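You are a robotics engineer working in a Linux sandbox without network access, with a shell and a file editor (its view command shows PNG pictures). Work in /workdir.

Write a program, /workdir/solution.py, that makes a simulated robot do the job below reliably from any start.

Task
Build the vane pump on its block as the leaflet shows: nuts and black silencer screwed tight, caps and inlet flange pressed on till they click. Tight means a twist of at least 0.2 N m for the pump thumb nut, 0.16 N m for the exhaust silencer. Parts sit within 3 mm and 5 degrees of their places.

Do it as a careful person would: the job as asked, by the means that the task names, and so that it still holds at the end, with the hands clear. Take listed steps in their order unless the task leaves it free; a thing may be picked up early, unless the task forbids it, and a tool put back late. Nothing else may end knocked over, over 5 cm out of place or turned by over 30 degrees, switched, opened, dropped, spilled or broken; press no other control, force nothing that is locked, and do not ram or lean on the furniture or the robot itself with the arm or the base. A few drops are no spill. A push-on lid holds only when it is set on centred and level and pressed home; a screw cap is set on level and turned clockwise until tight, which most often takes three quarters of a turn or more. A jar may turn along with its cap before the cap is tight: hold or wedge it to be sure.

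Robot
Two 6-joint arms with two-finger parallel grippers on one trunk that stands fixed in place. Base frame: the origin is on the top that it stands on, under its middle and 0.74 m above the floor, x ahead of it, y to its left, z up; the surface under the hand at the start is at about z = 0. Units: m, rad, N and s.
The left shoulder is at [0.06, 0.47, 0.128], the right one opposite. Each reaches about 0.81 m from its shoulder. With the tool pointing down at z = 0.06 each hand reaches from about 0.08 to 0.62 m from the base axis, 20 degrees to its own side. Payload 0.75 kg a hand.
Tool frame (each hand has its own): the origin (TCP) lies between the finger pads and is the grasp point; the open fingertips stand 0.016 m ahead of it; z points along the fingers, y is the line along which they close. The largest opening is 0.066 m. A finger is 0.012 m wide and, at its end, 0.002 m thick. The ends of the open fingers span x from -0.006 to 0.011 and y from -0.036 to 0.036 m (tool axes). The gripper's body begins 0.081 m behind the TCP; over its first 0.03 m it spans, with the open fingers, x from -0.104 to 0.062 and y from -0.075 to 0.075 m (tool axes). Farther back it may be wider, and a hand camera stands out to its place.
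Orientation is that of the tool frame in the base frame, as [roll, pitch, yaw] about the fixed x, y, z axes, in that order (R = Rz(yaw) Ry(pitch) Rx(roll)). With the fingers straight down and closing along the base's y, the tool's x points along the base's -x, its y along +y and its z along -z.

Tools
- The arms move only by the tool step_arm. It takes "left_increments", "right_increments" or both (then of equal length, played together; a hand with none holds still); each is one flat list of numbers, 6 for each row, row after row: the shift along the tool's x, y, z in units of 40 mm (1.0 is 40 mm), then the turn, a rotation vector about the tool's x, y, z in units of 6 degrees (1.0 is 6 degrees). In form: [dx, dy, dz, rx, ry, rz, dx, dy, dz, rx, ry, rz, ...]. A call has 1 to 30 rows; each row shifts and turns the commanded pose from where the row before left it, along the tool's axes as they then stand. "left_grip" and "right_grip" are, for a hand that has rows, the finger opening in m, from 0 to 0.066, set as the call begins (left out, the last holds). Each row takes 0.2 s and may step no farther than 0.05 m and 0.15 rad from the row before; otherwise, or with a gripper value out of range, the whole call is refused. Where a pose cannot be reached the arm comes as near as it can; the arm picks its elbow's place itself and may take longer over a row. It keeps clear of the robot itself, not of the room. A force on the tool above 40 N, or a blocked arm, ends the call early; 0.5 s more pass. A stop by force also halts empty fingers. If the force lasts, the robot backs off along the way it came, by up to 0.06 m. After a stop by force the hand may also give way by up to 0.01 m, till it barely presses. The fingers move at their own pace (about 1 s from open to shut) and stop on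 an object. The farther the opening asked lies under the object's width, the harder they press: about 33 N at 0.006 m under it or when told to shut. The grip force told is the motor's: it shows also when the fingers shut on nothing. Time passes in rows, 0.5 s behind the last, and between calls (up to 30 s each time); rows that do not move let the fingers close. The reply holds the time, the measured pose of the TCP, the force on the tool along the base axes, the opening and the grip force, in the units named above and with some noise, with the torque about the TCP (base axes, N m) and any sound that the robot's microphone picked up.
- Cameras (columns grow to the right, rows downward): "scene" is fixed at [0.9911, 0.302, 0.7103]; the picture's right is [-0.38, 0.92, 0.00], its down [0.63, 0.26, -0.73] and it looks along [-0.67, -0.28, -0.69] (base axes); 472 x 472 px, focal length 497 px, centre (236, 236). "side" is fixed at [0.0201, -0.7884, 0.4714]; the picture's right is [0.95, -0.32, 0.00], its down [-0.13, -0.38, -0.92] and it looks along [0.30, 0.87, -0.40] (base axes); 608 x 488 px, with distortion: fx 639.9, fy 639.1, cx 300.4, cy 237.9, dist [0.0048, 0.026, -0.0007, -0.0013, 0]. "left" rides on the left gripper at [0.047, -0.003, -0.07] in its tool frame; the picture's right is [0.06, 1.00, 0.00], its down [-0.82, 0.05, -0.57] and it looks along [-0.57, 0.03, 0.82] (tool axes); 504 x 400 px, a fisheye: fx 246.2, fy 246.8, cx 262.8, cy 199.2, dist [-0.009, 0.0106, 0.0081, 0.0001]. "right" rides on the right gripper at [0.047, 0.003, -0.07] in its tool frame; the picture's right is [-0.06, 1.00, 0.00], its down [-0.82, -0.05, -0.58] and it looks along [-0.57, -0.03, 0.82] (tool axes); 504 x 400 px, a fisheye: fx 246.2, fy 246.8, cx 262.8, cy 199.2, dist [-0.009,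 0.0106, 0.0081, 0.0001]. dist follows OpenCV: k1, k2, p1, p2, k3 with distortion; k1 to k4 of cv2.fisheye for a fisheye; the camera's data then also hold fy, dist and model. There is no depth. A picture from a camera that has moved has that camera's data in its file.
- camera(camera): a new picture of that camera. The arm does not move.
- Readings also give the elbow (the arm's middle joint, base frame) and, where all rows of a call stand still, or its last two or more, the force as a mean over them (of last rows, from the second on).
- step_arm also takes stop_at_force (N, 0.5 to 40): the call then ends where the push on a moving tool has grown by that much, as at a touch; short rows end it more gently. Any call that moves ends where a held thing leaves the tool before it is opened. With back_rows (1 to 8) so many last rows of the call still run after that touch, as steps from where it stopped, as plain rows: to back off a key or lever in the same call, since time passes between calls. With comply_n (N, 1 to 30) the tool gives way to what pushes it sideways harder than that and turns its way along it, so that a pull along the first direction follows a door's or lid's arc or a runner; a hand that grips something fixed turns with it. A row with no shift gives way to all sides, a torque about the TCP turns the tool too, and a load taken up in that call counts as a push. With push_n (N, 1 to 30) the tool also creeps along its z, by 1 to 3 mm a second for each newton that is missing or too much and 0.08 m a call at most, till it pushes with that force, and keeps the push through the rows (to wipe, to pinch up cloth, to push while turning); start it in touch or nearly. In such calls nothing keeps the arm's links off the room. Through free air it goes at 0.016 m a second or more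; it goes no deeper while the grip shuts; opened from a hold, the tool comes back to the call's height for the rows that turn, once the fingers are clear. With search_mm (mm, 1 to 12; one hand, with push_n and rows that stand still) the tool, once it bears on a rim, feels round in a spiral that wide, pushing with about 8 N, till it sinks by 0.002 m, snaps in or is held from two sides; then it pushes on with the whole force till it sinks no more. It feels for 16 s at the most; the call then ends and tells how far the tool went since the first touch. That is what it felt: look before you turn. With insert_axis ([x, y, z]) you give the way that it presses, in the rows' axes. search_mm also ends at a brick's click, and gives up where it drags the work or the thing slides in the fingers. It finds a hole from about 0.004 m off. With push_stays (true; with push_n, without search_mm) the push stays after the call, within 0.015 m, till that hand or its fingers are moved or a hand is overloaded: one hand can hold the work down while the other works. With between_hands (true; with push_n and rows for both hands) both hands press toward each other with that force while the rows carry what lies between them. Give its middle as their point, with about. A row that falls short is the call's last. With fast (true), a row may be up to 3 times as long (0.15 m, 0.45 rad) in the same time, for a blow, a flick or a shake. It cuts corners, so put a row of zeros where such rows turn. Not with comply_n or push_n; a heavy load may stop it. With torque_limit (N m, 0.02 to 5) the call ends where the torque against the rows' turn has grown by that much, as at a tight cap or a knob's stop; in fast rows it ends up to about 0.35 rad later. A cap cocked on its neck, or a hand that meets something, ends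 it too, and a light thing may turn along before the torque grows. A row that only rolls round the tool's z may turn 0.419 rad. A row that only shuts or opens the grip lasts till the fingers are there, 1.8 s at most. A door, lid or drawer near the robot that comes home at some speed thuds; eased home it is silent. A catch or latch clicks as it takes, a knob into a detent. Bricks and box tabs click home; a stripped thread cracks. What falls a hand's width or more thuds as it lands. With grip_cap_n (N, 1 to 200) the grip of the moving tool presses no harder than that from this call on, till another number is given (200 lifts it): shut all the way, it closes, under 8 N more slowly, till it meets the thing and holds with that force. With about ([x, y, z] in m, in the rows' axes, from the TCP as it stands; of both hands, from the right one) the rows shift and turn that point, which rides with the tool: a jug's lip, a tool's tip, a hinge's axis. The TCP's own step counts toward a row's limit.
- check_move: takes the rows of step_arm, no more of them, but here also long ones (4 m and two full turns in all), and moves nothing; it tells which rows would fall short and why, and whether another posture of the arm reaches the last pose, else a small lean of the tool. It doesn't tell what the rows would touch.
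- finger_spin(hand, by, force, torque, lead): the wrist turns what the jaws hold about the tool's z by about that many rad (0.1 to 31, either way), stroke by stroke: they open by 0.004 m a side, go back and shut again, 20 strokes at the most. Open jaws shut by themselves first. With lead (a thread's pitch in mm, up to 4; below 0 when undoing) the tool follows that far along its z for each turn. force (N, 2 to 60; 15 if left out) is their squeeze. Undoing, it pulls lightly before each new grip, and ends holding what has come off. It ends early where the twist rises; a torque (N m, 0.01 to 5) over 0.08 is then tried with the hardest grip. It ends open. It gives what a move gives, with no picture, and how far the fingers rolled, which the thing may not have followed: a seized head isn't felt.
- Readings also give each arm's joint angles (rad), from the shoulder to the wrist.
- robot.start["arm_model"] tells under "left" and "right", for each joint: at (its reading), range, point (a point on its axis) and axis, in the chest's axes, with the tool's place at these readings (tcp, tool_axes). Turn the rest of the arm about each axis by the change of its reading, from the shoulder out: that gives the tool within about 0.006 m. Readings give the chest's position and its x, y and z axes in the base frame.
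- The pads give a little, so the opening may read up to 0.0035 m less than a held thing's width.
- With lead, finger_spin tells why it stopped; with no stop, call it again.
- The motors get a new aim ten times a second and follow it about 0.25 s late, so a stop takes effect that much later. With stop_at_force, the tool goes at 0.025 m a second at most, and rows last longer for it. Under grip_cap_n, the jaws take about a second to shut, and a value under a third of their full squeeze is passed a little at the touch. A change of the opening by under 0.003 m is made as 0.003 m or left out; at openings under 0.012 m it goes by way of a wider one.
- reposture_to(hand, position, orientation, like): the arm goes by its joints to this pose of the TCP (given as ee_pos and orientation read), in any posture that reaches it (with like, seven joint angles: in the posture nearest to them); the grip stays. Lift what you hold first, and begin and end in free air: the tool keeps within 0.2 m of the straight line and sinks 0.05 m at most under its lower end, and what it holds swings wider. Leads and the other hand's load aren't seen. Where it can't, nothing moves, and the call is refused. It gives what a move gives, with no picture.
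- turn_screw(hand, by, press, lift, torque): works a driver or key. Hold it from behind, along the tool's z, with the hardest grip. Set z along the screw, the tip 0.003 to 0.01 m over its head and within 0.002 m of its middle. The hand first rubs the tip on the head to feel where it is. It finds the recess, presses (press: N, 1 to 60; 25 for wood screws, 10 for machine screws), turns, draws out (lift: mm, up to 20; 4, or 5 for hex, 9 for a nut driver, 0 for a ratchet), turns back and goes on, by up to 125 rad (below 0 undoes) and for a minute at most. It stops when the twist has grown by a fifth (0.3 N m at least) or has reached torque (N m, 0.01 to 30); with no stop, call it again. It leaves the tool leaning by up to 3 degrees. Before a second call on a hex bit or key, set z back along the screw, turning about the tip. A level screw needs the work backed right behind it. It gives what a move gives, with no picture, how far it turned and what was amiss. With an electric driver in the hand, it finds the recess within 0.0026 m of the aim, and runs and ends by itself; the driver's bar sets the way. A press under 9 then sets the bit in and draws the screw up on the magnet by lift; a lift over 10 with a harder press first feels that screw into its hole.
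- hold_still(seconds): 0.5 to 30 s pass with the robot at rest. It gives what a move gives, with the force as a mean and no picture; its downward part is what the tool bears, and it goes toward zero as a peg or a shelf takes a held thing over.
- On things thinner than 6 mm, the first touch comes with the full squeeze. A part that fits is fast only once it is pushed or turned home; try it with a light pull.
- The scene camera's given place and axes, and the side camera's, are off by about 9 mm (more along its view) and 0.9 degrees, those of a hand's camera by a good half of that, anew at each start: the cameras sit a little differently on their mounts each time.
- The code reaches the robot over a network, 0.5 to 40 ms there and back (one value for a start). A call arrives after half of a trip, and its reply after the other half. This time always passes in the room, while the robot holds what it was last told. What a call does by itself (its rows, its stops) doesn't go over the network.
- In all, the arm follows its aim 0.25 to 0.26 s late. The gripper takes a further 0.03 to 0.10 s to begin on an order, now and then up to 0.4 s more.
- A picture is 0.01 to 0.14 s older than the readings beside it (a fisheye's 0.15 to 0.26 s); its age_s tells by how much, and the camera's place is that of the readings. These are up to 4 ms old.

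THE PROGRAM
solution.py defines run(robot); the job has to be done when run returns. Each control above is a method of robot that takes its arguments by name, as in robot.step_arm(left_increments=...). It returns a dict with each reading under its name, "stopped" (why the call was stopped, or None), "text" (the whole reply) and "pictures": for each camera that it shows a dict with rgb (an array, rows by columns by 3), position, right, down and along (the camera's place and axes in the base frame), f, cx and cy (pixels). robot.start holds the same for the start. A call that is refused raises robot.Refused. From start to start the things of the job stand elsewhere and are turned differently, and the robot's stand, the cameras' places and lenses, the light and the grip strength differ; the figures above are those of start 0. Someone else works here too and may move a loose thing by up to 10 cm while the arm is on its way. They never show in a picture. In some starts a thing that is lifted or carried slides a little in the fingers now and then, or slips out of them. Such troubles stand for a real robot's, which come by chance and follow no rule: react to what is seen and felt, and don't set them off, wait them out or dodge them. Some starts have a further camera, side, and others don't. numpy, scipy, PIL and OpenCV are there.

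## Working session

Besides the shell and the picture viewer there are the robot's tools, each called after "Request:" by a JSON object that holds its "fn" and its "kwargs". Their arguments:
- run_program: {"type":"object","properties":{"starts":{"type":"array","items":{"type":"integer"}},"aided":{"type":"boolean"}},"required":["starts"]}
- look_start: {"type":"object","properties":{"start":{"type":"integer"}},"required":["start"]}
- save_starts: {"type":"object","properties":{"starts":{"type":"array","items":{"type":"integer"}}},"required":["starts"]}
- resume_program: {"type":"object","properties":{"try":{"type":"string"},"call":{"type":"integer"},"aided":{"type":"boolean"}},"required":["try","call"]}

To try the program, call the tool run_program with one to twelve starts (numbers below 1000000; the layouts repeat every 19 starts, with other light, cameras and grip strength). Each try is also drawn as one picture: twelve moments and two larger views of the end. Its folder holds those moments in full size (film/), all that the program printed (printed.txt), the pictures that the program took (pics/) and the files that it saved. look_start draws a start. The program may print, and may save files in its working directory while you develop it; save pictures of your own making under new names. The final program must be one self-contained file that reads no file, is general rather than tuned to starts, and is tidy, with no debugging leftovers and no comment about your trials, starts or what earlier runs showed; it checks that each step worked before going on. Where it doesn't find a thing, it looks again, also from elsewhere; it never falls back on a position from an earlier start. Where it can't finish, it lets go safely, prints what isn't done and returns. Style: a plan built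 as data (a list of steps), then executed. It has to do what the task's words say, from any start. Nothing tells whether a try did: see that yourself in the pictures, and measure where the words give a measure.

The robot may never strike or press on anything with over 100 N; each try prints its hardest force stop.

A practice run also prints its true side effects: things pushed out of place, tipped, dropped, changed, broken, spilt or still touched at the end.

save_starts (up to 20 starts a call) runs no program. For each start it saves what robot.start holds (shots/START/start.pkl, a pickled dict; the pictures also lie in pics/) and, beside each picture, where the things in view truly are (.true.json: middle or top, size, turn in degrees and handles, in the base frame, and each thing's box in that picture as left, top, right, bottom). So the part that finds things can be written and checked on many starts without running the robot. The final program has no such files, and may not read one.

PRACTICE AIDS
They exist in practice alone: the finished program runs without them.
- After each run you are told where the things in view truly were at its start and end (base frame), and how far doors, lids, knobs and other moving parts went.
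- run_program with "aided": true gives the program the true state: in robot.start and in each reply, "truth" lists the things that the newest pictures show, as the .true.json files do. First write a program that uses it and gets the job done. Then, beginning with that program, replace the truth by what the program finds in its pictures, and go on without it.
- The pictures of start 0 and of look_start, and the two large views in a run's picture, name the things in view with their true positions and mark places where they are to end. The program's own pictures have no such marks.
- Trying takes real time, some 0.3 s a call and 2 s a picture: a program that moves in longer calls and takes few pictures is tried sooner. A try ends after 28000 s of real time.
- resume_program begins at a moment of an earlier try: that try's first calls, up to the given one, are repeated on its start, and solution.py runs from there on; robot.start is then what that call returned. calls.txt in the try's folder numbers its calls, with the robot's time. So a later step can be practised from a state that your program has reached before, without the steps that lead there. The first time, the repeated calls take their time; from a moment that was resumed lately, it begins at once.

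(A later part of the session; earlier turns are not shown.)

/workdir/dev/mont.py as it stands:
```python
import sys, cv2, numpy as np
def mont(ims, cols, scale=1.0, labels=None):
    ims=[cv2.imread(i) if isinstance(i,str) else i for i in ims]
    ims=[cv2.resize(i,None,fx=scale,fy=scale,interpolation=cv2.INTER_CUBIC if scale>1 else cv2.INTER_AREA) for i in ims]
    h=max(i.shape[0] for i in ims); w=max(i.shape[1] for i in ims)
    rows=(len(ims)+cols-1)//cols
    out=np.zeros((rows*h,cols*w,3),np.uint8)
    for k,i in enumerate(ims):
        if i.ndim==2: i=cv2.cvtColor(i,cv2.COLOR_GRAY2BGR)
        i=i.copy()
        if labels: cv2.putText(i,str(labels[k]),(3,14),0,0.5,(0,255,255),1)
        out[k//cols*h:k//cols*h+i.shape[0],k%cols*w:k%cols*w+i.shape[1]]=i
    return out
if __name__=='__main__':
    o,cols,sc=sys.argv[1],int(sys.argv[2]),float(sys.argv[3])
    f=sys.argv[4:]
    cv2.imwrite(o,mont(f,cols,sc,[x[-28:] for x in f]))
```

View /workdir/v/a.png

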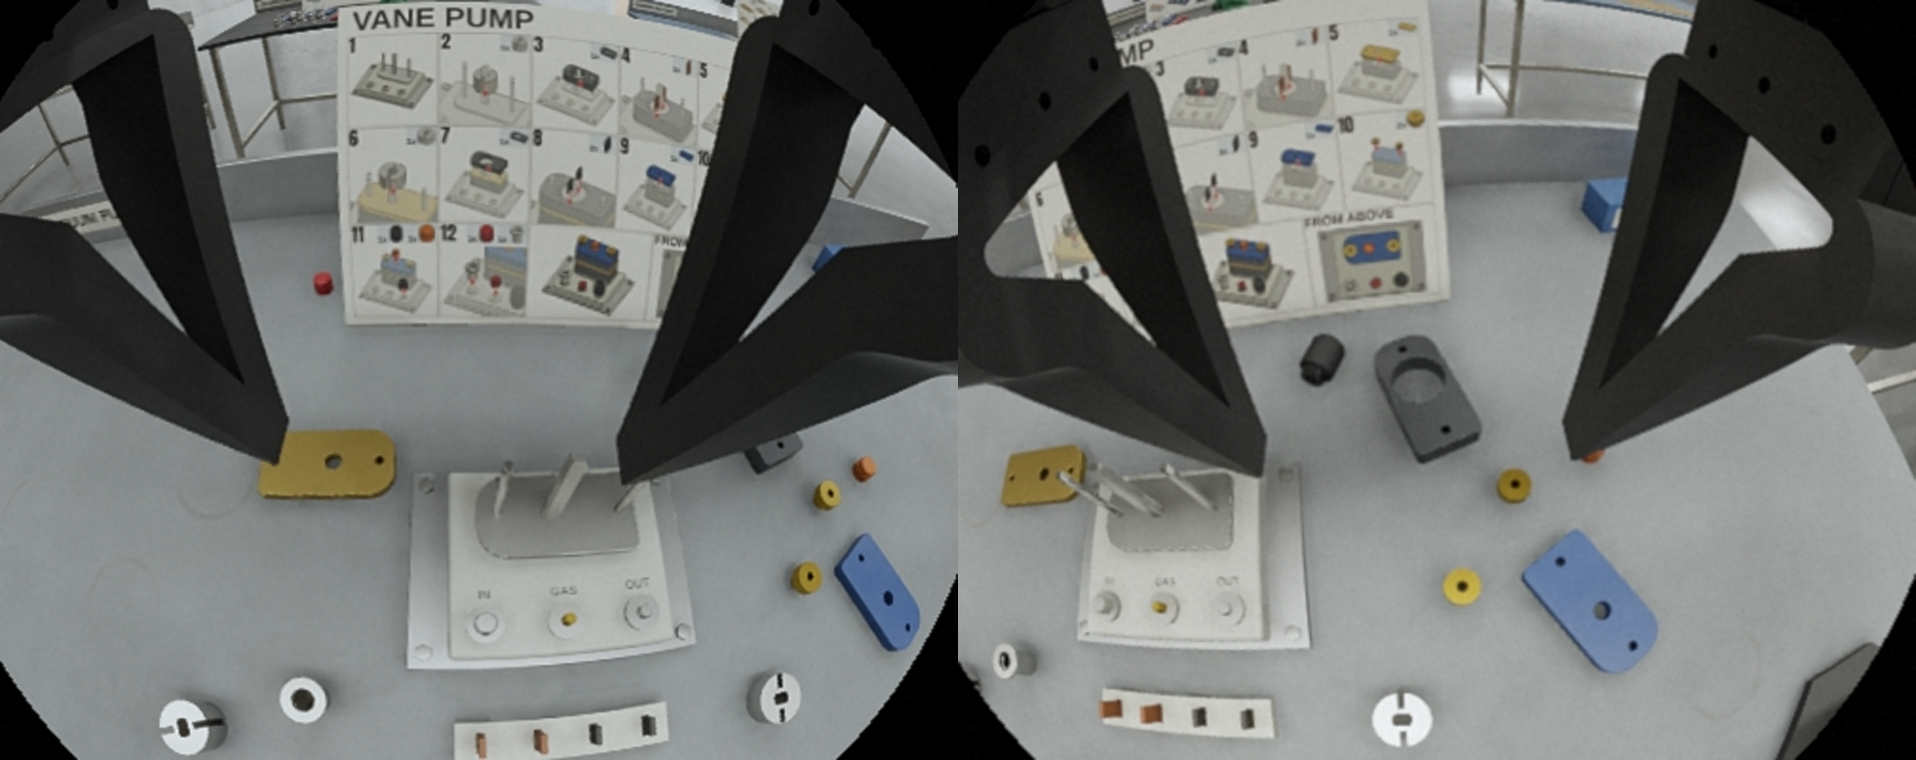

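View /workdir/v/b.png

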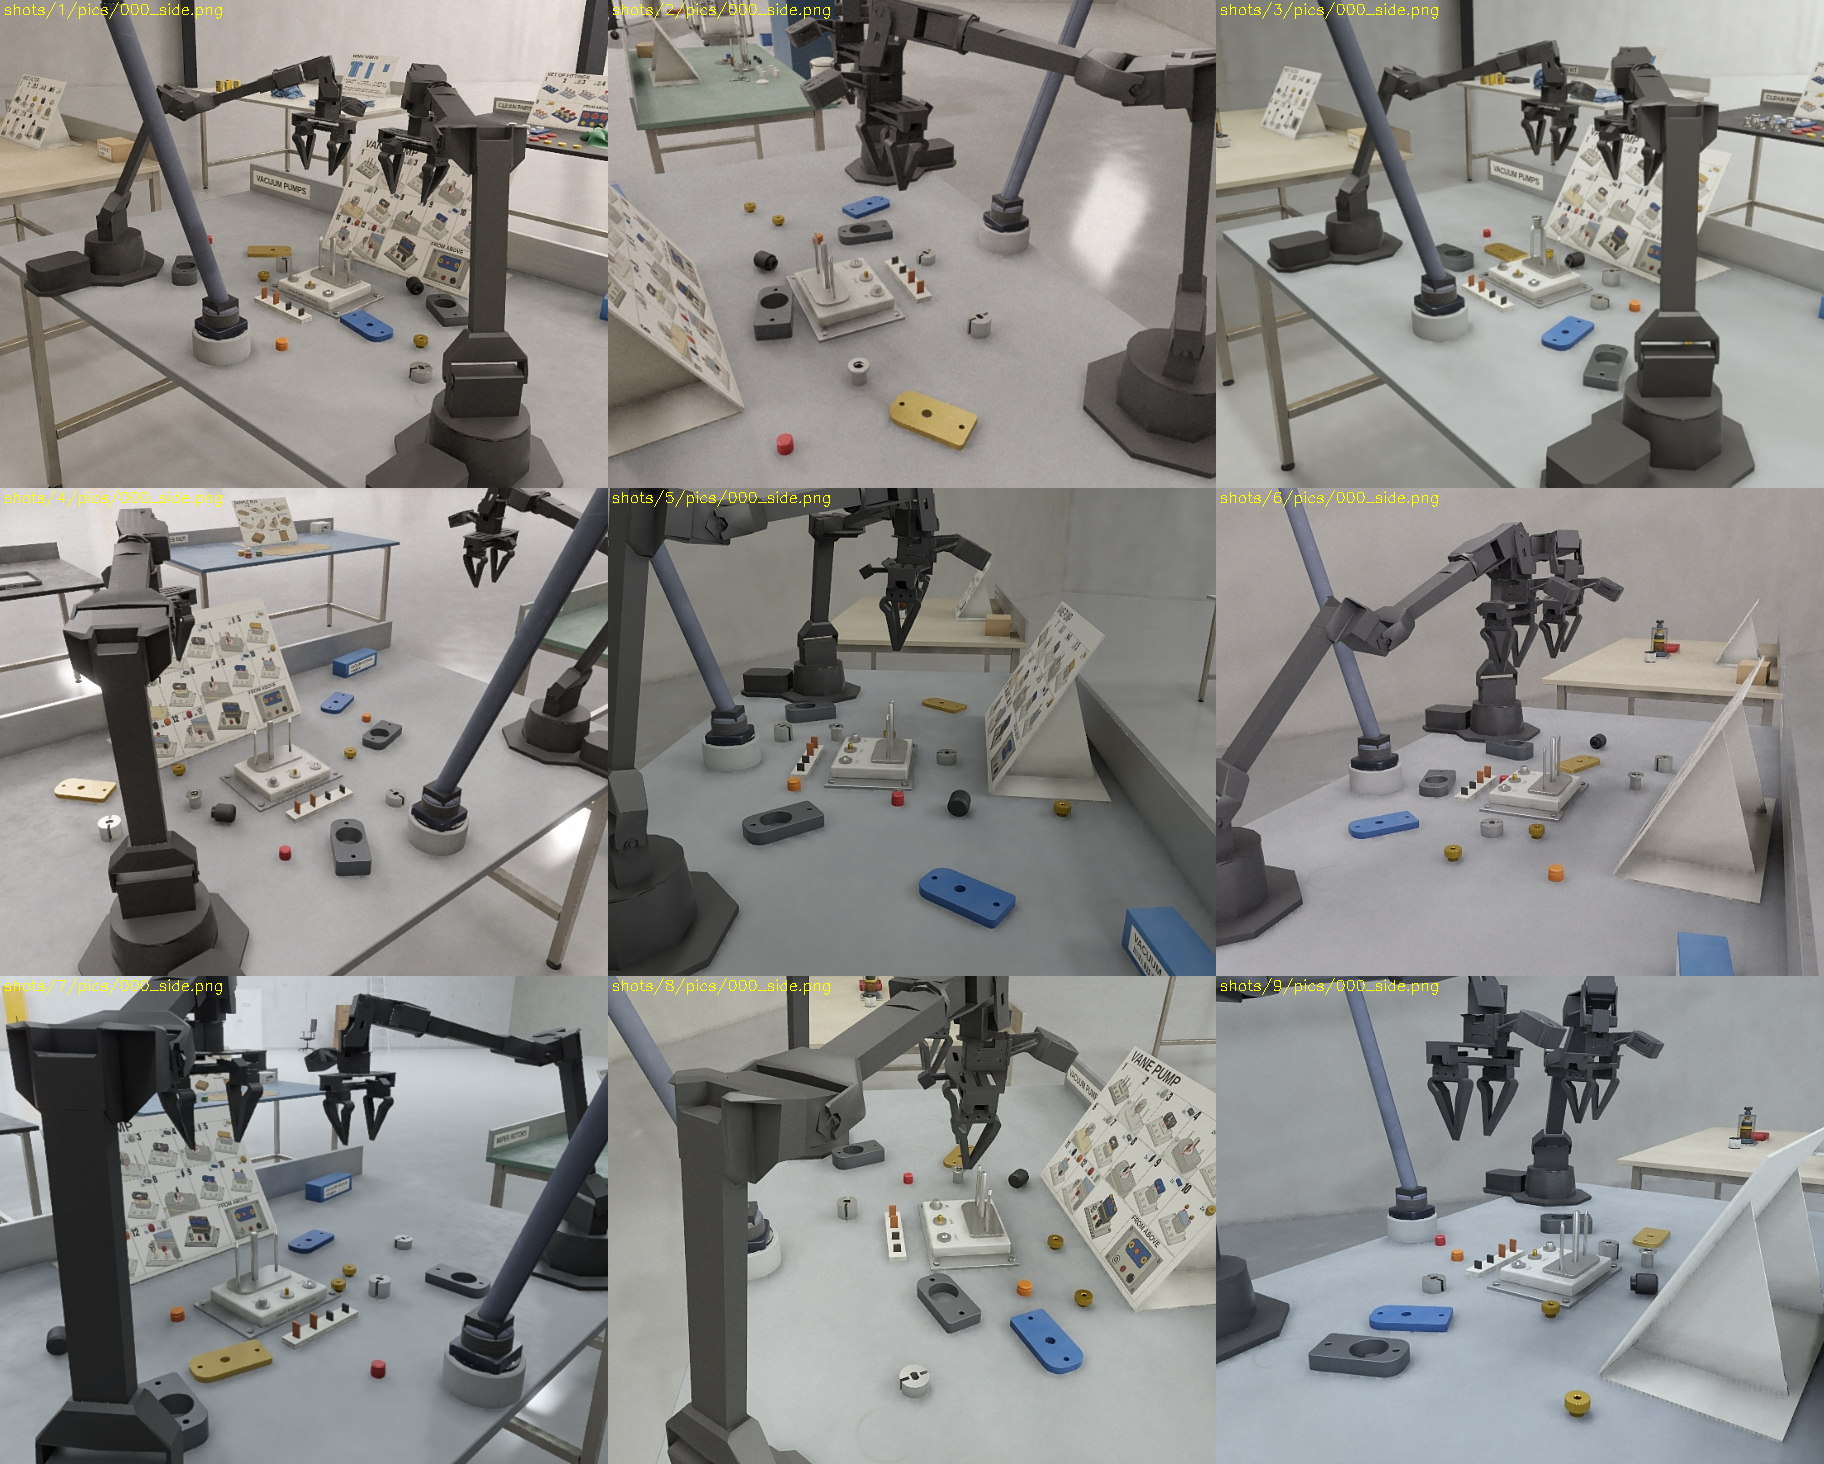

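Request:
{"fn": "look_start", "kwargs": {"start": 6}}

```text
time_s: 0.0
left_ee_pos: [0.3061, 0.1788, 0.2654]
left_orientation: [3.135, -0.005, -3.141]
left_ft_force: [0.3, -0.8, 0.2]
left_torque: [0.01, 0.04, 0.02]
left_finger_gap: 0.066
left_finger_force: 0.1
left_joint angles: [0.869, 0.091, 0.0, 1.335, 0.002, 1.726, 0.867]
left_elbow: [0.116, 0.4041, 0.4211]
right_ee_pos: [0.2893, -0.027, 0.2632]
right_orientation: [-3.129, -0.005, -3.14]
right_ft_force: [0.2, 0.6, -0.3]
right_torque: [0.0, 0.0, 0.01]
right_finger_gap: 0.066
right_finger_force: 0.1
right_joint angles: [1.093, 0.693, 0.0, 0.386, 0.0, 2.077, 1.091]
right_elbow: [0.1691, -0.2591, 0.321]
chest position: [-0.0001, 0.0, 0.1279]
chest axes: [[1.0, -0.0002, 0.0], [0.0002, 1.0, 0.0], [0.0, 0.0, 1.0]]
pictures: runs/002_start6/pics/000_scene.png, runs/002_start6/pics/000_right.png, runs/002_start6/pics/000_left.png, runs/002_start6/pics/000_side.png
```

```bash
cd /workdir; python3 dev/mont.py v/a.png 2 1.5 runs/002_start6/pics/000_{scene,side,left,right}.png; ls -R runs; python3 - <<'E'
import pickle
for s in range(19):
    d=pickle.load(open(f'/workdir/shots/{s}/start.pkl','rb'))
    print(s,d['left_ee_pos'],d['right_ee_pos'],[ (c,round(p['f']),round(p['cx']),round(p['cy']),p['rgb'].shape[:2],p.get('model')) for c,p in d['pictures'].items()], d['pictures']['left']['dist'])
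E
```

```text
runs:
002_start6

runs/002_start6:
pics

runs/002_start6/pics:
000_left.json
000_left.png
000_right.json
000_right.png
000_scene.json
000_scene.png
000_side.json
000_side.png
0 [0.3314, 0.1254, 0.2639] [0.3275, -0.1352, 0.2645] [('scene', 497, 236, 236, (472, 472), None), ('right', 246, 263, 199, (400, 504), 'fisheye'), ('left', 246, 263, 199, (400, 504), 'fisheye'), ('side', 640, 300, 238, (488, 608), 'radial')] [-0.009   0.0106  0.0081  0.0001]
1 [0.3412, 0.0968, 0.2639] [0.3243, -0.1433, 0.2644] [('scene', 548, 236, 236, (472, 472), None), ('right', 246, 263, 199, (400, 504), 'fisheye'), ('left', 246, 263, 199, (400, 504), 'fisheye'), ('side', 663, 300, 238, (488, 608), 'radial')] [-0.009   0.0106  0.0081  0.0001]
2 [0.3148, 0.1635, 0.2641] [0.2675, -0.1115, 0.2967] [('scene', 648, 236, 236, (472, 472), None), ('right', 246, 263, 199, (400, 504), 'fisheye'), ('left', 246, 263, 199, (400, 504), 'fisheye'), ('side', 554, 300, 238, (488, 608), 'radial')] [-0.009   0.0106  0.0081  0.0001]
3 [0.3396, 0.103, 0.2639] [0.3227, -0.1455, 0.2643] [('scene', 478, 236, 236, (472, 472), None), ('right', 246, 263, 199, (400, 504), 'fisheye'), ('left', 246, 263, 199, (400, 504), 'fisheye'), ('side', 663, 300, 238, (488, 608), 'radial')] [-0.009   0.0106  0.0081  0.0001]
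4 [0.3459, 0.3142, 0.2989] [0.3002, -0.4698, 0.326] [('scene', 455, 236, 236, (472, 472), None), ('right', 246, 263, 199, (400, 504), 'fisheye'), ('left', 246, 263, 199, (400, 504), 'fisheye'), ('side', 552, 300, 238, (488, 608), 'radial')] [-0.009   0.0106  0.0081  0.0001]
5 [0.324, 0.1432, 0.2635] [0.3227, -0.147, 0.2639] [('scene', 648, 236, 236, (472, 472), None), ('right', 246, 263, 199, (400, 504), 'fisheye'), ('left', 246, 263, 199, (400, 504), 'fisheye'), ('side', 572, 300, 238, (488, 608), 'radial')] [-0.009   0.0106  0.0081  0.0001]
6 [0.3061, 0.1788, 0.2654] [0.2893, -0.027, 0.2632] [('scene', 522, 236, 236, (472, 472), None), ('right', 246, 263, 199, (400, 504), 'fisheye'), ('left', 246, 263, 199, (400, 504), 'fisheye'), ('side', 663, 300, 238, (488, 608), 'radial')] [-0.009   0.0106  0.0081  0.0001]
7 [0.296, 0.1954, 0.3147] [0.3317, -0.1254, 0.2648] [('scene', 648, 236, 236, (472, 472), None), ('right', 246, 263, 199, (400, 504), 'fisheye'), ('left', 246, 263, 199, (400, 504), 'fisheye'), ('side', 572, 300, 238, (488, 608), 'radial')] [-0.009   0.0106  0.0081  0.0001]
8 [0.3146, 0.1633, 0.2647] [0.3215, -0.1493, 0.2639] [('scene', 421, 236, 236, (472, 472), None), ('right', 246, 263, 199, (400, 504), 'fisheye'), ('left', 246, 263, 199, (400, 504), 'fisheye'), ('side', 575, 300, 238, (488, 608), 'radial')] [-0.009   0.0106  0.0081  0.0001]
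9 [0.3466, 0.0734, 0.2635] [0.3405, -0.2435, 0.2653] [('scene', 648, 236, 236, (472, 472), None), ('right', 246, 263, 199, (400, 504), 'fisheye'), ('left', 246, 263, 199, (400, 504), 'fisheye'), ('side', 565, 300, 238, (488, 608), 'radial')] [-0.009   0.0106  0.0081  0.0001]
10 [0.3379, 0.1081, 0.2629] [0.3064, -0.1778, 0.3055] [('scene', 536, 236, 236, (472, 472), None), ('right', 246, 263, 199, (400, 504), 'fisheye'), ('left', 246, 263, 199, (400, 504), 'fisheye'), ('side', 506, 300, 238, (488, 608), 'radial')] [-0.009   0.0106  0.0081  0.0001]
11 [0.3006, 0.4702, 0.326] [0.2652, -0.3245, 0.3716] [('scene', 488, 236, 236, (472, 472), None), ('right', 246, 263, 199, (400, 504), 'fisheye'), ('left', 246, 263, 199, (400, 504), 'fisheye'), ('side', 663, 300, 238, (488, 608), 'radial')] [-0.009   0.0106  0.0081  0.0001]
12 [0.2857, 0.3059, 0.3499] [0.3004, -0.4704, 0.3262] [('scene', 644, 236, 236, (472, 472), None), ('right', 246, 263, 199, (400, 504), 'fisheye'), ('left', 246, 263, 199, (400, 504), 'fisheye'), ('side', 598, 300, 238, (488, 608), 'radial')] [-0.009   0.0106  0.0081  0.0001]
13 [0.3972, 0.4705, 0.285] [0.3467, -0.3118, 0.2898] [('scene', 564, 236, 236, (472, 472), None), ('right', 246, 263, 199, (400, 504), 'fisheye'), ('left', 246, 263, 199, (400, 504), 'fisheye'), ('side', 548, 300, 238, (488, 608), 'radial')] [-0.009   0.0106  0.0081  0.0001]
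14 [0.2879, 0.0406, 0.263] [0.3426, -0.2409, 0.2651] [('scene', 492, 236, 236, (472, 472), None), ('right', 246, 263, 199, (400, 504), 'fisheye'), ('left', 246, 263, 199, (400, 504), 'fisheye'), ('side', 663, 300, 238, (488, 608), 'radial')] [-0.009   0.0106  0.0081  0.0001]
15 [0.2849, 0.0566, 0.2634] [0.3064, -0.1777, 0.293] [('scene', 451, 236, 236, (472, 472), None), ('right', 246, 263, 199, (400, 504), 'fisheye'), ('left', 246, 263, 199, (400, 504), 'fisheye'), ('side', 663, 300, 238, (488, 608), 'radial')] [-0.009   0.0106  0.0081  0.0001]
16 [0.3139, 0.1649, 0.2875] [0.3391, -0.1039, 0.2642] [('scene', 397, 236, 236, (472, 472), None), ('right', 246, 263, 199, (400, 504), 'fisheye'), ('left', 246, 263, 199, (400, 504), 'fisheye'), ('side', 663, 300, 238, (488, 608), 'radial')] [-0.009   0.0106  0.0081  0.0001]
17 [0.3413, 0.0968, 0.2638] [0.3122, -0.1673, 0.2651] [('scene', 534, 236, 236, (472, 472), None), ('right', 246, 263, 199, (400, 504), 'fisheye'), ('left', 246, 263, 199, (400, 504), 'fisheye'), ('side', 598, 300, 238, (488, 608), 'radial')] [-0.009   0.0106  0.0081  0.0001]
18 [0.3159, 0.1606, 0.2643] [0.3348, -0.1152, 0.2636] [('scene', 551, 236, 236, (472, 472), None), ('right', 246, 263, 199, (400, 504), 'fisheye'), ('left', 246, 263, 199, (400, 504), 'fisheye'), ('side', 640, 300, 238, (488, 608), 'radial')] [-0.009   0.0106  0.0081  0.0001]
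```

View /workdir/v/a.png

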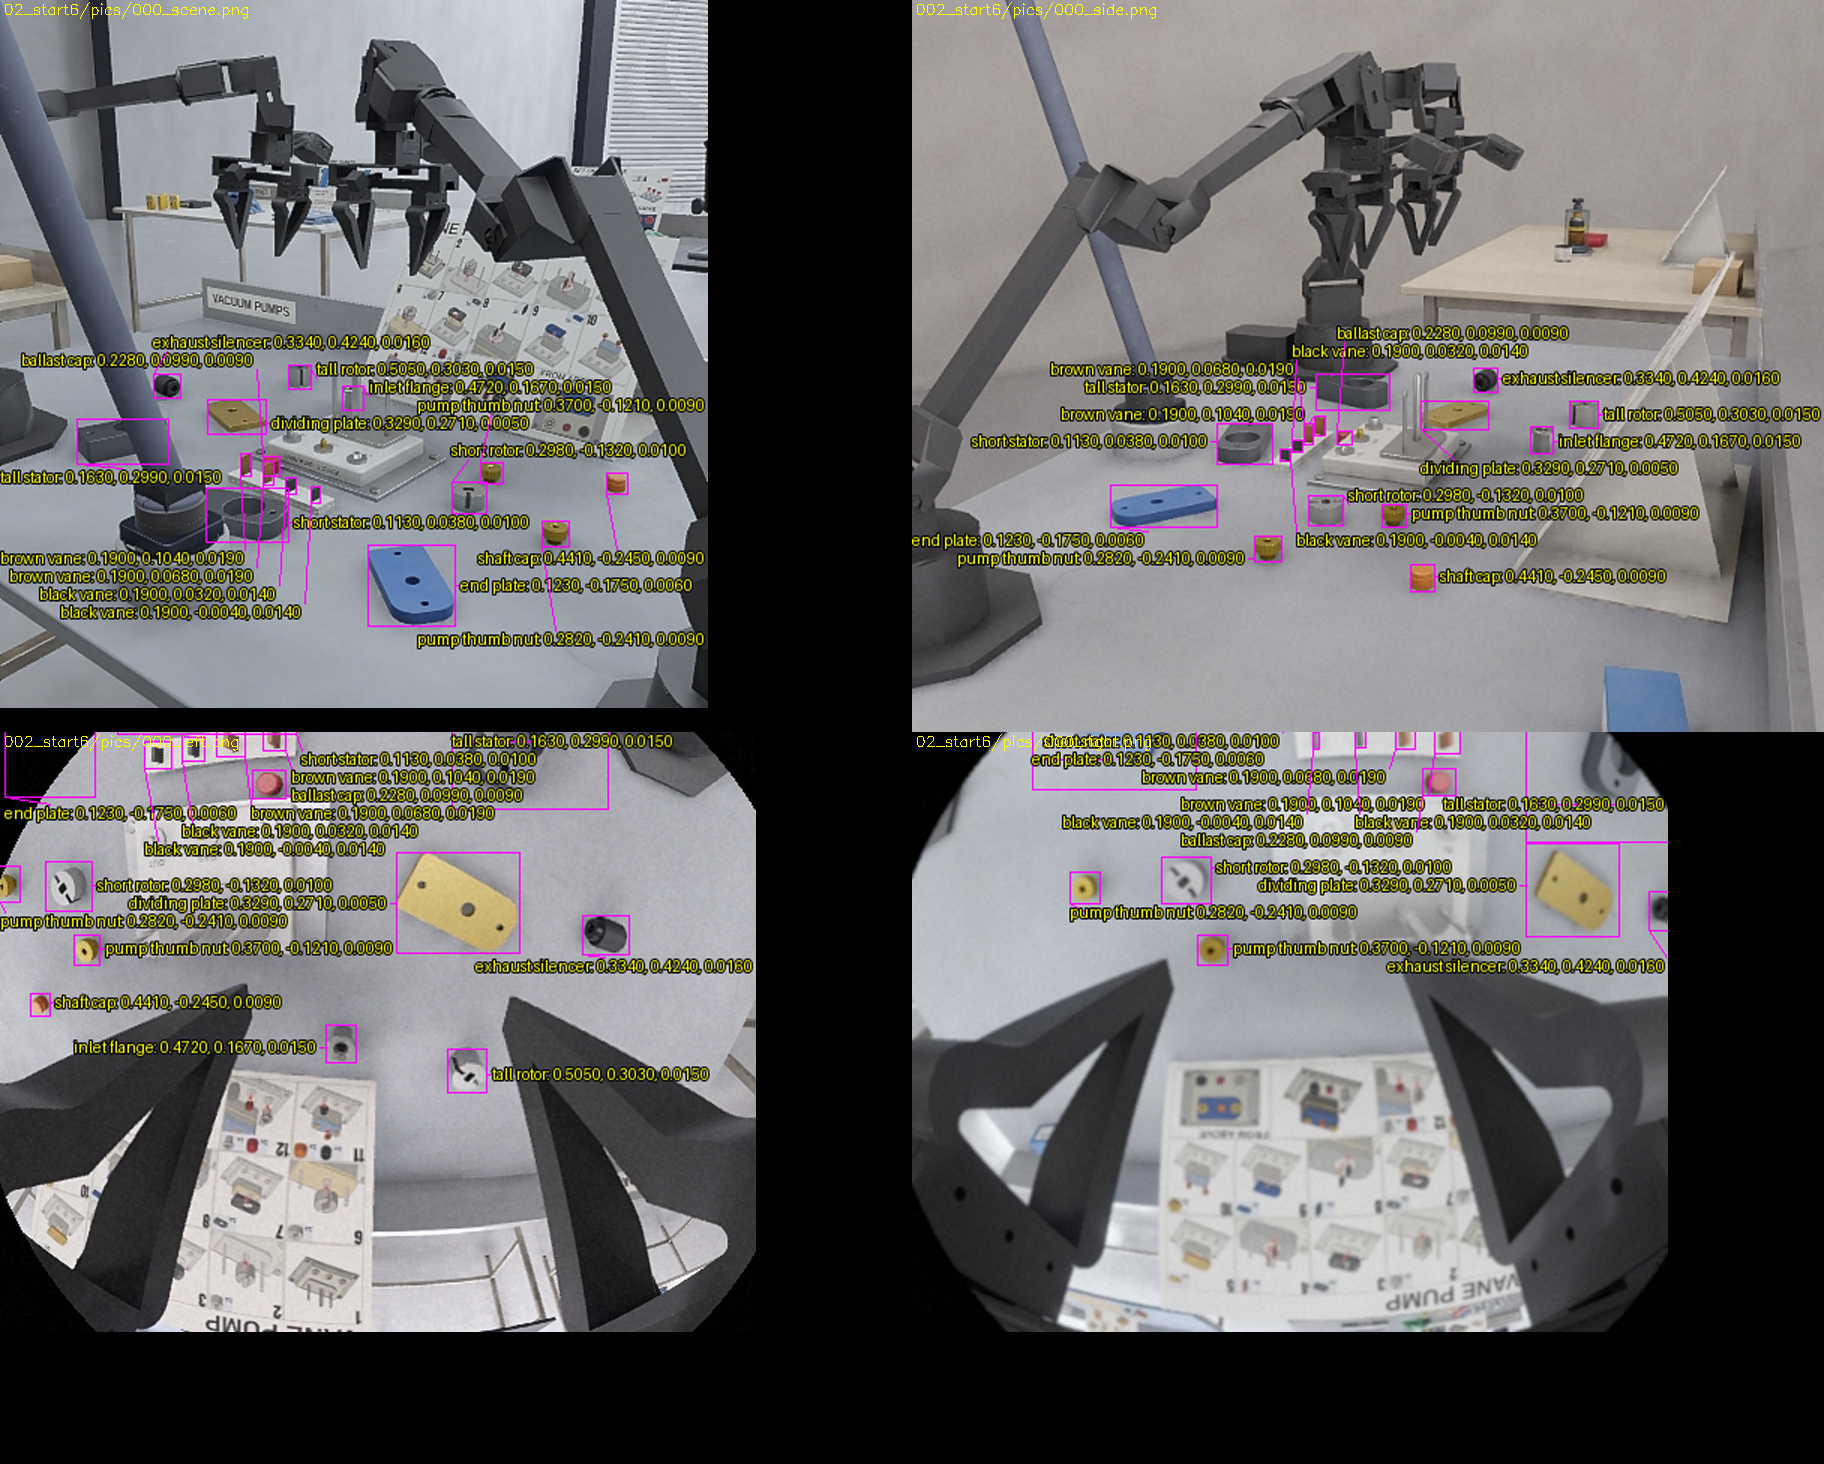

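```bash
cd /workdir; cat > dev/lib0.py <<'E'
import numpy as np, pickle, os
from scipy.spatial.transform import Rotation as Rot
DOWN=np.diag([-1.,1,-1])
def rpy(o): return Rot.from_euler('xyz',o).as_matrix()
def Rz(a): return Rot.from_euler('z',a).as_matrix()
def Ry(a): return Rot.from_euler('y',a).as_matrix()
def Rx(a): return Rot.from_euler('x',a).as_matrix()
def ori(yaw=0,pitch=0):
    "pitch>0: fingers lean forward (away from camera side)"
    return Rz(np.radians(yaw))@Ry(-np.radians(pitch))@DOWN
class Arm:
    def __init__(s,robot,side):
        s.r=robot; s.side=side; s.last=robot.start
        s.p,s.R=s.pose()
    def pose(s,rep=None):
        rep=rep or s.last
        return np.array(rep[s.side+'_ee_pos']),rpy(rep[s.side+'_orientation'])
    def rows(s,p,R,step=0.03,turn=0.12,p0=None,R0=None):
        p0=s.p if p0 is None else p0; R0=s.R if R0 is None else R0
        rv=Rot.from_matrix(R0.T@R).as_rotvec()
        n=int(max(1,np.ceil(np.linalg.norm(p-p0)/step),np.ceil(np.linalg.norm(rv)/turn)))
        out=[]
        for i in range(n):
            Ri=R0@Rot.from_rotvec(rv*i/n).as_matrix()
            out.append(list(Ri.T@(p-p0)/n/0.04)+list(rv/n/np.radians(6)))
        return out
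    def go(s,p,R=None,grip=None,step=0.03,turn=0.12,still=0,**kw):
        p=np.array(p,float); R=s.R if R is None else R
        rows=s.rows(p,R,step,turn)+[[0]*6]*still
        for i in range(0,len(rows),30):
            a={s.side+'_increments':[float(x) for r in rows[i:i+30] for x in r]}
            if grip is not None: a[s.side+'_grip']=grip
            s.last=s.r.step_arm(**a,**kw)
        s.p,s.R=p,R
        pm,Rm=s.pose()
        print(s.side,'cmd',np.round(p,4),'err mm',np.round((pm-p)*1000,1),'rot deg',np.round(np.degrees(Rot.from_matrix(Rm@R.T).as_rotvec()),2),'F',s.last[s.side+'_ft_force'],'stop',s.last['stopped'],'t',s.last['time_s'])
        return s.last
LOG=[]
def snap(robot,cam,tag=''):
    r=robot.camera(camera=cam)
    LOG.append((tag,cam,r))
    return r
def dump(name='log.pkl'):
    pickle.dump(LOG,open(name,'wb'))
E
cat > solution.py <<'E'
import sys,os
print(os.getcwd(), os.listdir('.'), __file__ if '__file__' in globals() else None)
exec(open('/workdir/dev/lib0.py').read())
def run(robot):
    print([a for a in dir(robot) if not a.startswith('_')])
    print(robot.start.keys())
    L=Arm(robot,'left'); Rr=Arm(robot,'right')
    r=Rr.go([0.30,-0.3,0.26],ori(0))
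    print(r['text']); print(r.keys(), r['pictures'].keys())
    r=Rr.go([0.30,-0.3,0.26],ori(0))
    r=Rr.go([0.30,-0.3,0.26],ori(0))
    for y in (0.13,0.03,-0.06):
        for z,x in ((0.22,0.55),(0.16,0.51),(0.10,0.48)):
            L.go([x,y+0.02,z],ori(0,20),still=2)
            r=snap(robot,'left')
    print(r['text'])
    L.go([0.45,0.05,0.2],ori(0,0))
    dump()
E
```

```text
(no output)
```

Request:
{"fn": "run_program", "kwargs": {"starts": [0], "aided": true}}

```text
start 0: the program ran to its end; ended at 19 s after 22 calls; force stops 1, the hardest at 44 N; side effects: none; picture: runs/003_start0/film.png
truly, at the start (base frame, m): tall rotor middle [0.231, 0.293, 0.015], turned -158.0 degrees; tall stator middle [0.141, 0.097, 0.015], turned -82.0 degrees; dividing plate middle [0.441, 0.218, 0.005], turned 93.0 degrees; short rotor middle [0.236, -0.108, 0.01], turned -94.0 degrees; short stator middle [0.48, -0.156, 0.01], turned -164.0 degrees; end plate middle [0.288, -0.252, 0.006], turned 28.0 degrees; brown vane middle [0.24, 0.104, 0.019], turned -90.0 degrees; brown vane middle [0.24, 0.068, 0.019], turned -90.0 degrees; black vane middle [0.24, 0.032, 0.014], turned -90.0 degrees; black vane middle [0.24, -0.004, 0.014], turned -90.0 degrees; pump thumb nut middle [0.388, -0.211, 0.009], turned -166.0 degrees; pump thumb nut middle [0.321, -0.16, 0.009], turned -79.0 degrees; shaft cap middle [0.41, -0.283, 0.009], turned -96.0 degrees; inlet flange middle [0.264, 0.212, 0.015], turned 2.0 degrees; ballast cap middle [0.643, 0.255, 0.009], turned 42.0 degrees; exhaust silencer middle [0.521, -0.073, 0.016], turned 153.0 degrees
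truly, at the end (base frame, m): tall rotor middle [0.231, 0.293, 0.015], turned -158.0 degrees; tall stator middle [0.141, 0.097, 0.015], turned -82.0 degrees; dividing plate middle [0.441, 0.218, 0.005], turned 93.0 degrees; short rotor middle [0.236, -0.108, 0.01], turned -94.0 degrees; short stator middle [0.48, -0.156, 0.01], turned -164.0 degrees; end plate middle [0.288, -0.252, 0.006], turned 28.0 degrees; brown vane middle [0.24, 0.104, 0.019], turned -90.0 degrees; brown vane middle [0.24, 0.068, 0.019], turned -90.0 degrees; black vane middle [0.24, 0.032, 0.014], turned -90.0 degrees; black vane middle [0.24, -0.004, 0.014], turned -90.0 degrees; pump thumb nut middle [0.388, -0.211, 0.009], turned -166.0 degrees; pump thumb nut middle [0.321, -0.16, 0.009], turned -79.0 degrees; shaft cap middle [0.41, -0.283, 0.009], turned -96.0 degrees; inlet flange middle [0.264, 0.212, 0.015], turned 2.0 degrees; ballast cap middle [0.643, 0.255, 0.009], turned 42.0 degrees; exhaust silencer middle [0.521, -0.073, 0.016], turned 153.0 degrees

right_ee_pos: [0.3021, -0.2986, 0.2584]
right_orientation: [-3.134, -0.007, 3.14]
right_ft_force: [8.8, 6.7, 6.8]
right_torque: [-0.29, 0.25, -0.01]
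right_finger_gap: 0.066
right_finger_force: 0.1
right_joint angles: [0.618, -0.199, 0.0, 1.688, 0.0, 1.662, 0.618]
right_elbow: [0.0588, -0.47, 0.434]
right joints allow a turn about the tool's z of: [2.443, -3.665]
chest position: [-0.0, 0.0, 0.128]
chest axes: [[1.0, 0.0, 0.0], [0.0, 1.0, 0.0], [0.0, 0.0, 1.0]]
dict_keys(['stopped', 'text', 'time_s', 'left_ee_pos', 'left_orientation', 'left_ft_force', 'left_torque', 'left_finger_gap', 'left_finger_force', 'left_joint angles', 'left_elbow', 'right_ee_pos', 'right_orientation', 'right_ft_force', 'right_torque', 'right_finger_gap', 'right_finger_force', 'right_joint angles', 'right_elbow', "right joints allow a turn about the tool's z of", 'chest position', 'chest axes', 'truth', 'pictures']) dict_keys([])
right cmd [ 0.3  -0.3   0.26] err mm [ 1.6  0.5 -2. ] rot deg [-0.43  0.4  -0.09] F [8.8, 7.4, 6.1] stop None t 2.5
right cmd [ 0.3  -0.3   0.26] err mm [ 1.6  0.4 -2. ] rot deg [-0.32  0.4  -0.09] F [9.5, 7.2, 5.5] stop None t 3.2
left cmd [0.55 0.15 0.22] err mm [-2.7  0.1  0.5] rot deg [-0.09  0.63 -0.01] F [-22.4, 15.9, -9.8] stop None t 5.7
left cmd [0.51 0.15 0.16] err mm [  0.6   0.  -16.4] rot deg [ 0.85  1.72 -0.03] F [20.7, -16.1, 4.0] stop None t 7.2
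left cmd [0.48 0.15 0.1 ] err mm [ -0.3   1.  -14.5] rot deg [0.95 1.49 0.13] F [16.6, -14.5, 0.3] stop None t 8.7
left cmd [0.55 0.05 0.22] err mm [-22.7  33.7 -38.5] rot deg [-0.09  0.12  0.4 ] F [-3.5, 4.1, 0.7] stop None t 10.3
left cmd [0.51 0.05 0.16] err mm [-26.5  35.6 -63.9] rot deg [2.1  2.28 0.11] F [-0.5, -0.4, -6.9] stop None t 11.9
left cmd [0.48 0.05 0.1 ] err mm [-23.5  32.4 -55.1] rot deg [ 1.23  1.26 -0.01] F [15.5, -18.1, -1.2] stop None t 13.4
left cmd [ 0.55 -0.04  0.22] err mm [-51.1  70.1 -83.9] rot deg [-0.46 -0.4   0.09] F [-4.7, 4.5, 0.9] stop None t 14.8
left cmd [ 0.51 -0.04  0.16] err mm [ -53.2   74.2 -110.9] rot deg [1.83 1.6  0.03] F [11.5, -16.3, -2.4] stop None t 16.4
left cmd [ 0.48 -0.04  0.1 ] err mm [-32.7  72.2 -56.4] rot deg [-1.79 -2.98 -0.67] F [23.2, -18.4, 22.4] stop None t 17.9
taken
left cmd [0.45 0.05 0.2 ] err mm [  -3.6  -16.8 -156.3] rot deg [ -2.79 -22.52  -0.2 ] F [0.4, 1.0, -1.3] stop stopped in row 2 (left hand): the force on the tool passed its limit at 44 N (the readings are from after the stop); the commanded pose is now the measured one t 18.8
```

```bash
cd /workdir; ls -R runs/003_start0 | head -60; cat runs/003_start0/printed.txt | head -30; cat runs/003_start0/calls.txt | cut -c1-250; cat runs/003_start0/pics/*left.json | head -3
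```

```text
runs/003_start0:
calls.txt
film
film.png
log.pkl
pics
printed.txt
solution.py

runs/003_start0/film:
00_0s.png
01_0s.png
02_6s.png
03_6s.png
04_6s.png
05_12s.png
06_12s.png
07_18s.png
08_18s.png
09_18s.png
10_19s.png
11_19s.png

runs/003_start0/pics:
000_left.json
000_left.png
000_right.json
000_right.png
000_scene.json
000_scene.png
000_side.json
000_side.png
006_left.json
006_left.png
008_left.json
008_left.png
010_left.json
010_left.png
012_left.json
012_left.png
015_left.json
015_left.png
017_left.json
017_left.png
019_left.json
019_left.png
021_left.json
021_left.png
024_left.json
024_left.png
/workdir/runs/003_start0 ['.link', 'solution.py', 'printed.txt', 'pics'] solution.py
['Refused', 'start']
dict_keys(['stopped', 'text', 'time_s', 'left_ee_pos', 'left_orientation', 'left_ft_force', 'left_torque', 'left_finger_gap', 'left_finger_force', 'left_joint angles', 'left_elbow', 'right_ee_pos', 'right_orientation', 'right_ft_force', 'right_torque', 'right_finger_gap', 'right_finger_force', 'right_joint angles', 'right_elbow', 'chest position', 'chest axes', 'truth', 'pictures', 'arm_model'])
right cmd [ 0.3  -0.3   0.26] err mm [ 2.1  1.4 -1.6] rot deg [-0.43  0.4  -0.09] F [8.8, 6.7, 6.8] stop None t 1.8
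time_s: 1.8
left_ee_pos: [0.3314, 0.1257, 0.2642]
left_orientation: [3.129, -0.007, 3.14]
left_ft_force: [-6.3, 8.9, -7.3]
left_torque: [-0.33, -0.17, -0.01]
left_finger_gap: 0.066
left_finger_force: 0.0
left_joint angles: [0.904, 0.314, 0.0, 1.025, -0.002, 1.817, 0.901]
left_elbow: [0.1519, 0.353, 0.395]
right_ee_pos: [0.3021, -0.2986, 0.2584]
right_orientation: [-3.134, -0.007, 3.14]
right_ft_force: [8.8, 6.7, 6.8]
right_torque: [-0.29, 0.25, -0.01]
right_finger_gap: 0.066
right_finger_force: 0.1
right_joint angles: [0.618, -0.199, 0.0, 1.688, 0.0, 1.662, 0.618]
right_elbow: [0.0588, -0.47, 0.434]
right joints allow a turn about the tool's z of: [2.443, -3.665]
chest position: [-0.0, 0.0, 0.128]
chest axes: [[1.0, 0.0, 0.0], [0.0, 1.0, 0.0], [0.0, 0.0, 1.0]]
dict_keys(['stopped', 'text', 'time_s', 'left_ee_pos', 'left_orientation', 'left_ft_force', 'left_torque', 'left_finger_gap', 'left_finger_force', 'left_joint angles', 'left_elbow', 'right_ee_pos', 'right_orientation', 'right_ft_force', 'right_torque', 'right_finger_gap', 'right_finger_force', 'right_joint angles', 'right_elbow', "right joints allow a turn about the tool's z of", 'chest position', 'chest axes', 'truth', 'pictures']) dict_keys([])
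right cmd [ 0.3  -0.3   0.26] err mm [ 1.6  0.5 -2. ] rot deg [-0.43  0.4  -0.09] F [8.8, 7.4, 6.1] stop None t 2.5
right cmd [ 0.3  -0.3   0.26] err mm [ 1.6  0.4 -2. ] rot deg [-0.32  0.4  -0.09] F [9.5, 7.2, 5.5] stop None t 3.2
left cmd [0.55 0.15 0.22] err mm [-2.7  0.1  0.5] rot deg [-0.09  0.63 -0.01] F [-22.4, 15.9, -9.8] stop None t 5.7
left cmd [0.51 0.15 0.16] err mm [  0.6   0.  -16.4] rot deg [ 0.85  1.72 -0.03] F [20.7, -16.1, 4.0] stop None t 7.2
left cmd [0.48 0.15 0.1 ] err mm [ -0.3   1.  -14.5] rot deg [0.95 1.49 0.13] F [16.6, -14.5, 0.3] stop None t 8.7
1 1.8 s step_arm
2 2.5 s step_arm
3 3.2 s step_arm
4 5.7 s step_arm
5 5.7 s camera
6 7.2 s step_arm
7 7.2 s camera
8 8.7 s step_arm
9 8.7 s camera
10 10.3 s step_arm
11 10.3 s camera
12 11.9 s step_arm
13 11.9 s camera
14 13.4 s step_arm
15 13.4 s camera
16 14.8 s step_arm
17 14.8 s camera
18 16.4 s step_arm
19 16.4 s camera
20 17.9 s step_arm
21 18.0 s camera
22 18.8 s step_arm
{"position": [0.2857, 0.1217, 0.3333], "right": [-0.0582, 0.9983, 0.0106], "down": [0.8207, 0.0418, 0.5698], "along": [0.5683, 0.0419, -0.8217], "f": 246.2, "cx": 262.8, "cy": 199.2, "fy": 246.8, "dist": [-0.009, 0.0106, 0.0081, 0.0001], "model": "fisheye", "age_s": 0.19}{"position": [0.4803, 0.1473, 0.2697], "right": [-0.0559, 0.9982, -0.0218], "down": [0.5784, 0.0502, 0.8142], "along": [0.8138, 0.033, -0.5802], "f": 246.2, "cx": 262.8, "cy": 199.2, "fy": 246.8, "dist": [-0.009, 0.0106, 0.0081, 0.0001], "model": "fisheye", "age_s": 0.2}{"position": [0.4446, 0.1462, 0.1943], "right": [-0.057, 0.9984, -0.0042], "down": [0.5935, 0.0373, 0.804], "along": [0.8028, 0.0433, -0.5946], "f": 246.2, "cx": 262.8, "cy": 199.2, "fy": 246.8, "dist": [-0.009, 0.0106, 0.0081, 0.0001], "model": "fisheye", "age_s": 0.191}{"position": [0.4135, 0.1469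, 0.1358], "right": [-0.0585, 0.9983, -0.0031], "down": [0.5909, 0.0372, 0.8059], "along": [0.8047, 0.0453, -0.592], "f": 246.2, "cx": 262.8, "cy": 199.2, "fy": 246.8, "dist": [-0.009, 0.0106, 0.0081, 0.0001], "model": "fisheye", "age_s": 0.182}{"position": [0.4596, 0.0803, 0.2304], "right": [-0.062, 0.9978, -0.0235], "down": [0.5705, 0.0547, 0.8196], "along": [0.819, 0.0374, -0.5726], "f": 246.2, "cx": 262.8, "cy": 199.2, "fy": 246.8, "dist": [-0.009, 0.0106, 0.0081, 0.0001], "model": "fisheye", "age_s": 0.21}{"position": [0.4183, 0.0806, 0.1474], "right": [-0.0576, 0.9982, 0.0173], "down": [0.602, 0.0209, 0.7983], "along": [0.7964, 0.0564, -0.602], "f": 246.2, "cx": 262.8, "cy": 199.2, "fy": 246.8, "dist": [-0.009, 0.0106, 0.0081, 0.0001], "model": "fisheye", "age_s": 0.191}{"position": [0.3901, 0.0782, 0.0946], "right": [-0.0577, 0.9984, 0.002], "down": [0.5878, 0.0324, 0.8083], "along": [0.8069, 0.0478, -0.5888], "f": 246.2, "cx": 262.8, "cy": 199.2, "fy": 246.8, "dist": [-0.009, 0.0106, 0.0081, 0.0001], "model": "fisheye", "age_s": 0.196}{"position": [0.4312, 0.0271, 0.1842], "right": [-0.0585, 0.9979, -0.0295], "down": [0.5638, 0.0574, 0.824], "along": [0.8239, 0.0316, -0.5659], "f": 246.2, "cx": 262.8, "cy": 199.2, "fy": 246.8, "dist": [-0.009, 0.0106, 0.0081, 0.0001], "model": "fisheye", "age_s": 0.183}{"position": [0.3908, 0.0296, 0.0996], "right": [-0.0576, 0.9983, 0.0124], "down": [0.5921, 0.0242, 0.8055], "along": [0.8039, 0.0537, -0.5924], "f": 246.2, "cx": 262.8, "cy": 199.2, "fy": 246.8, "dist": [-0.009, 0.0106, 0.0081, 0.0001], "model": "fisheye", "age_s": 0.211}{"position": [0.3774, 0.0316, 0.0888], "right": [-0.042, 0.9977, -0.054], "down": [0.5277, 0.0681, 0.8467], "along": [0.8484, 0.007, -0.5294], "f": 246.2, "cx": 262.8, "cy": 199.2, "fy": 246.8, "dist":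 [-0.009, 0.0106, 0.0081, 0.0001], "model": "fisheye", "age_s": 0.202}
```

View /workdir/runs/003_start0/film.png

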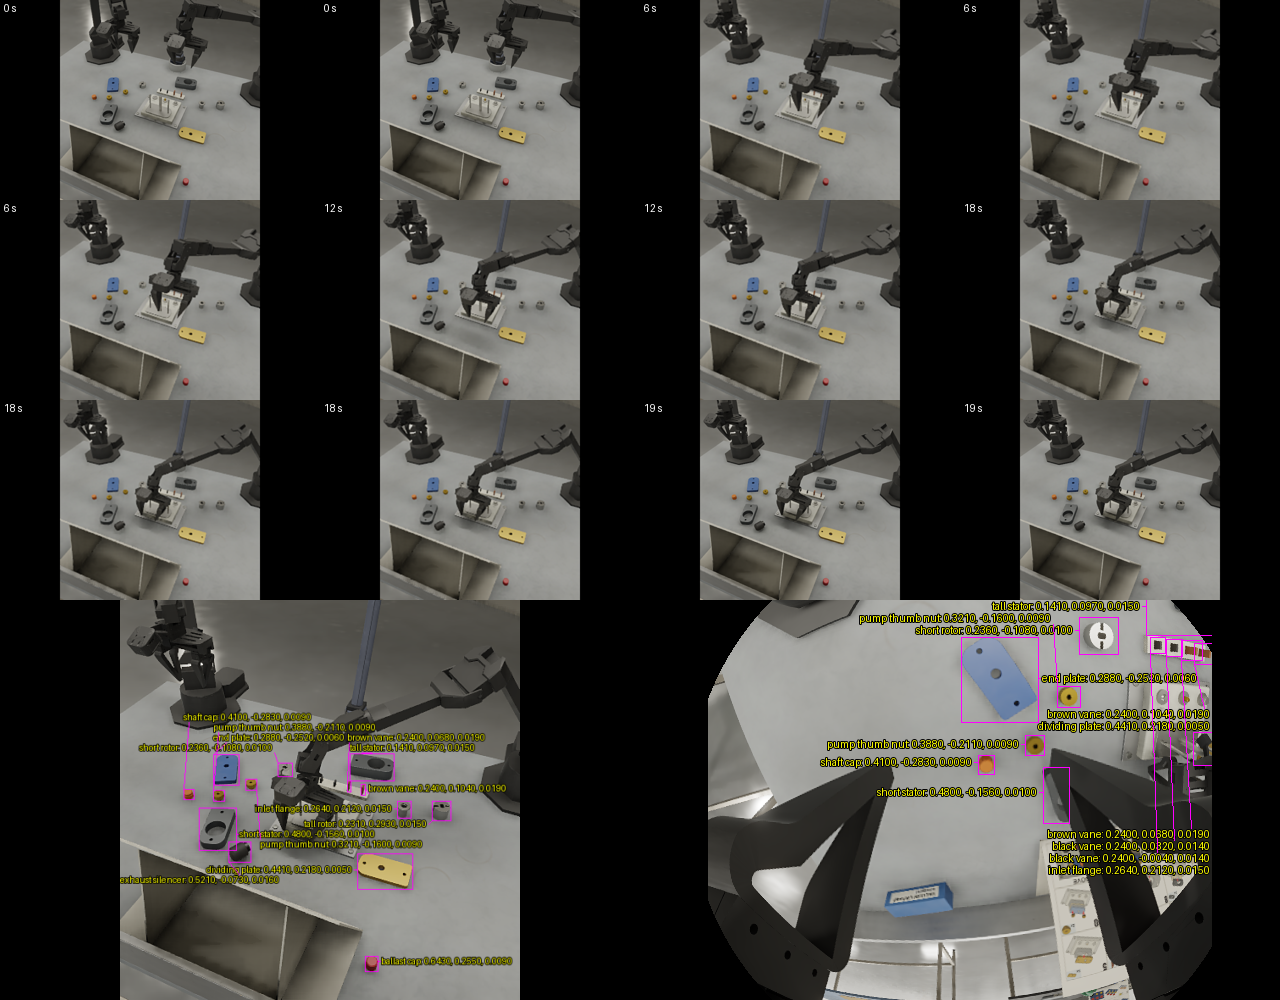

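```bash
cd /workdir; python3 - <<'E'
import cv2,sys,glob
sys.path.insert(0,'dev')
from mont import mont
fs=sorted(glob.glob('runs/003_start0/pics/0*_left.png'))[1:]
ims=[cv2.rotate(cv2.imread(f),cv2.ROTATE_180) for f in fs]
cv2.imwrite('v/a.png',mont(ims,3,1.25))
E
```

```text
(no output)
```

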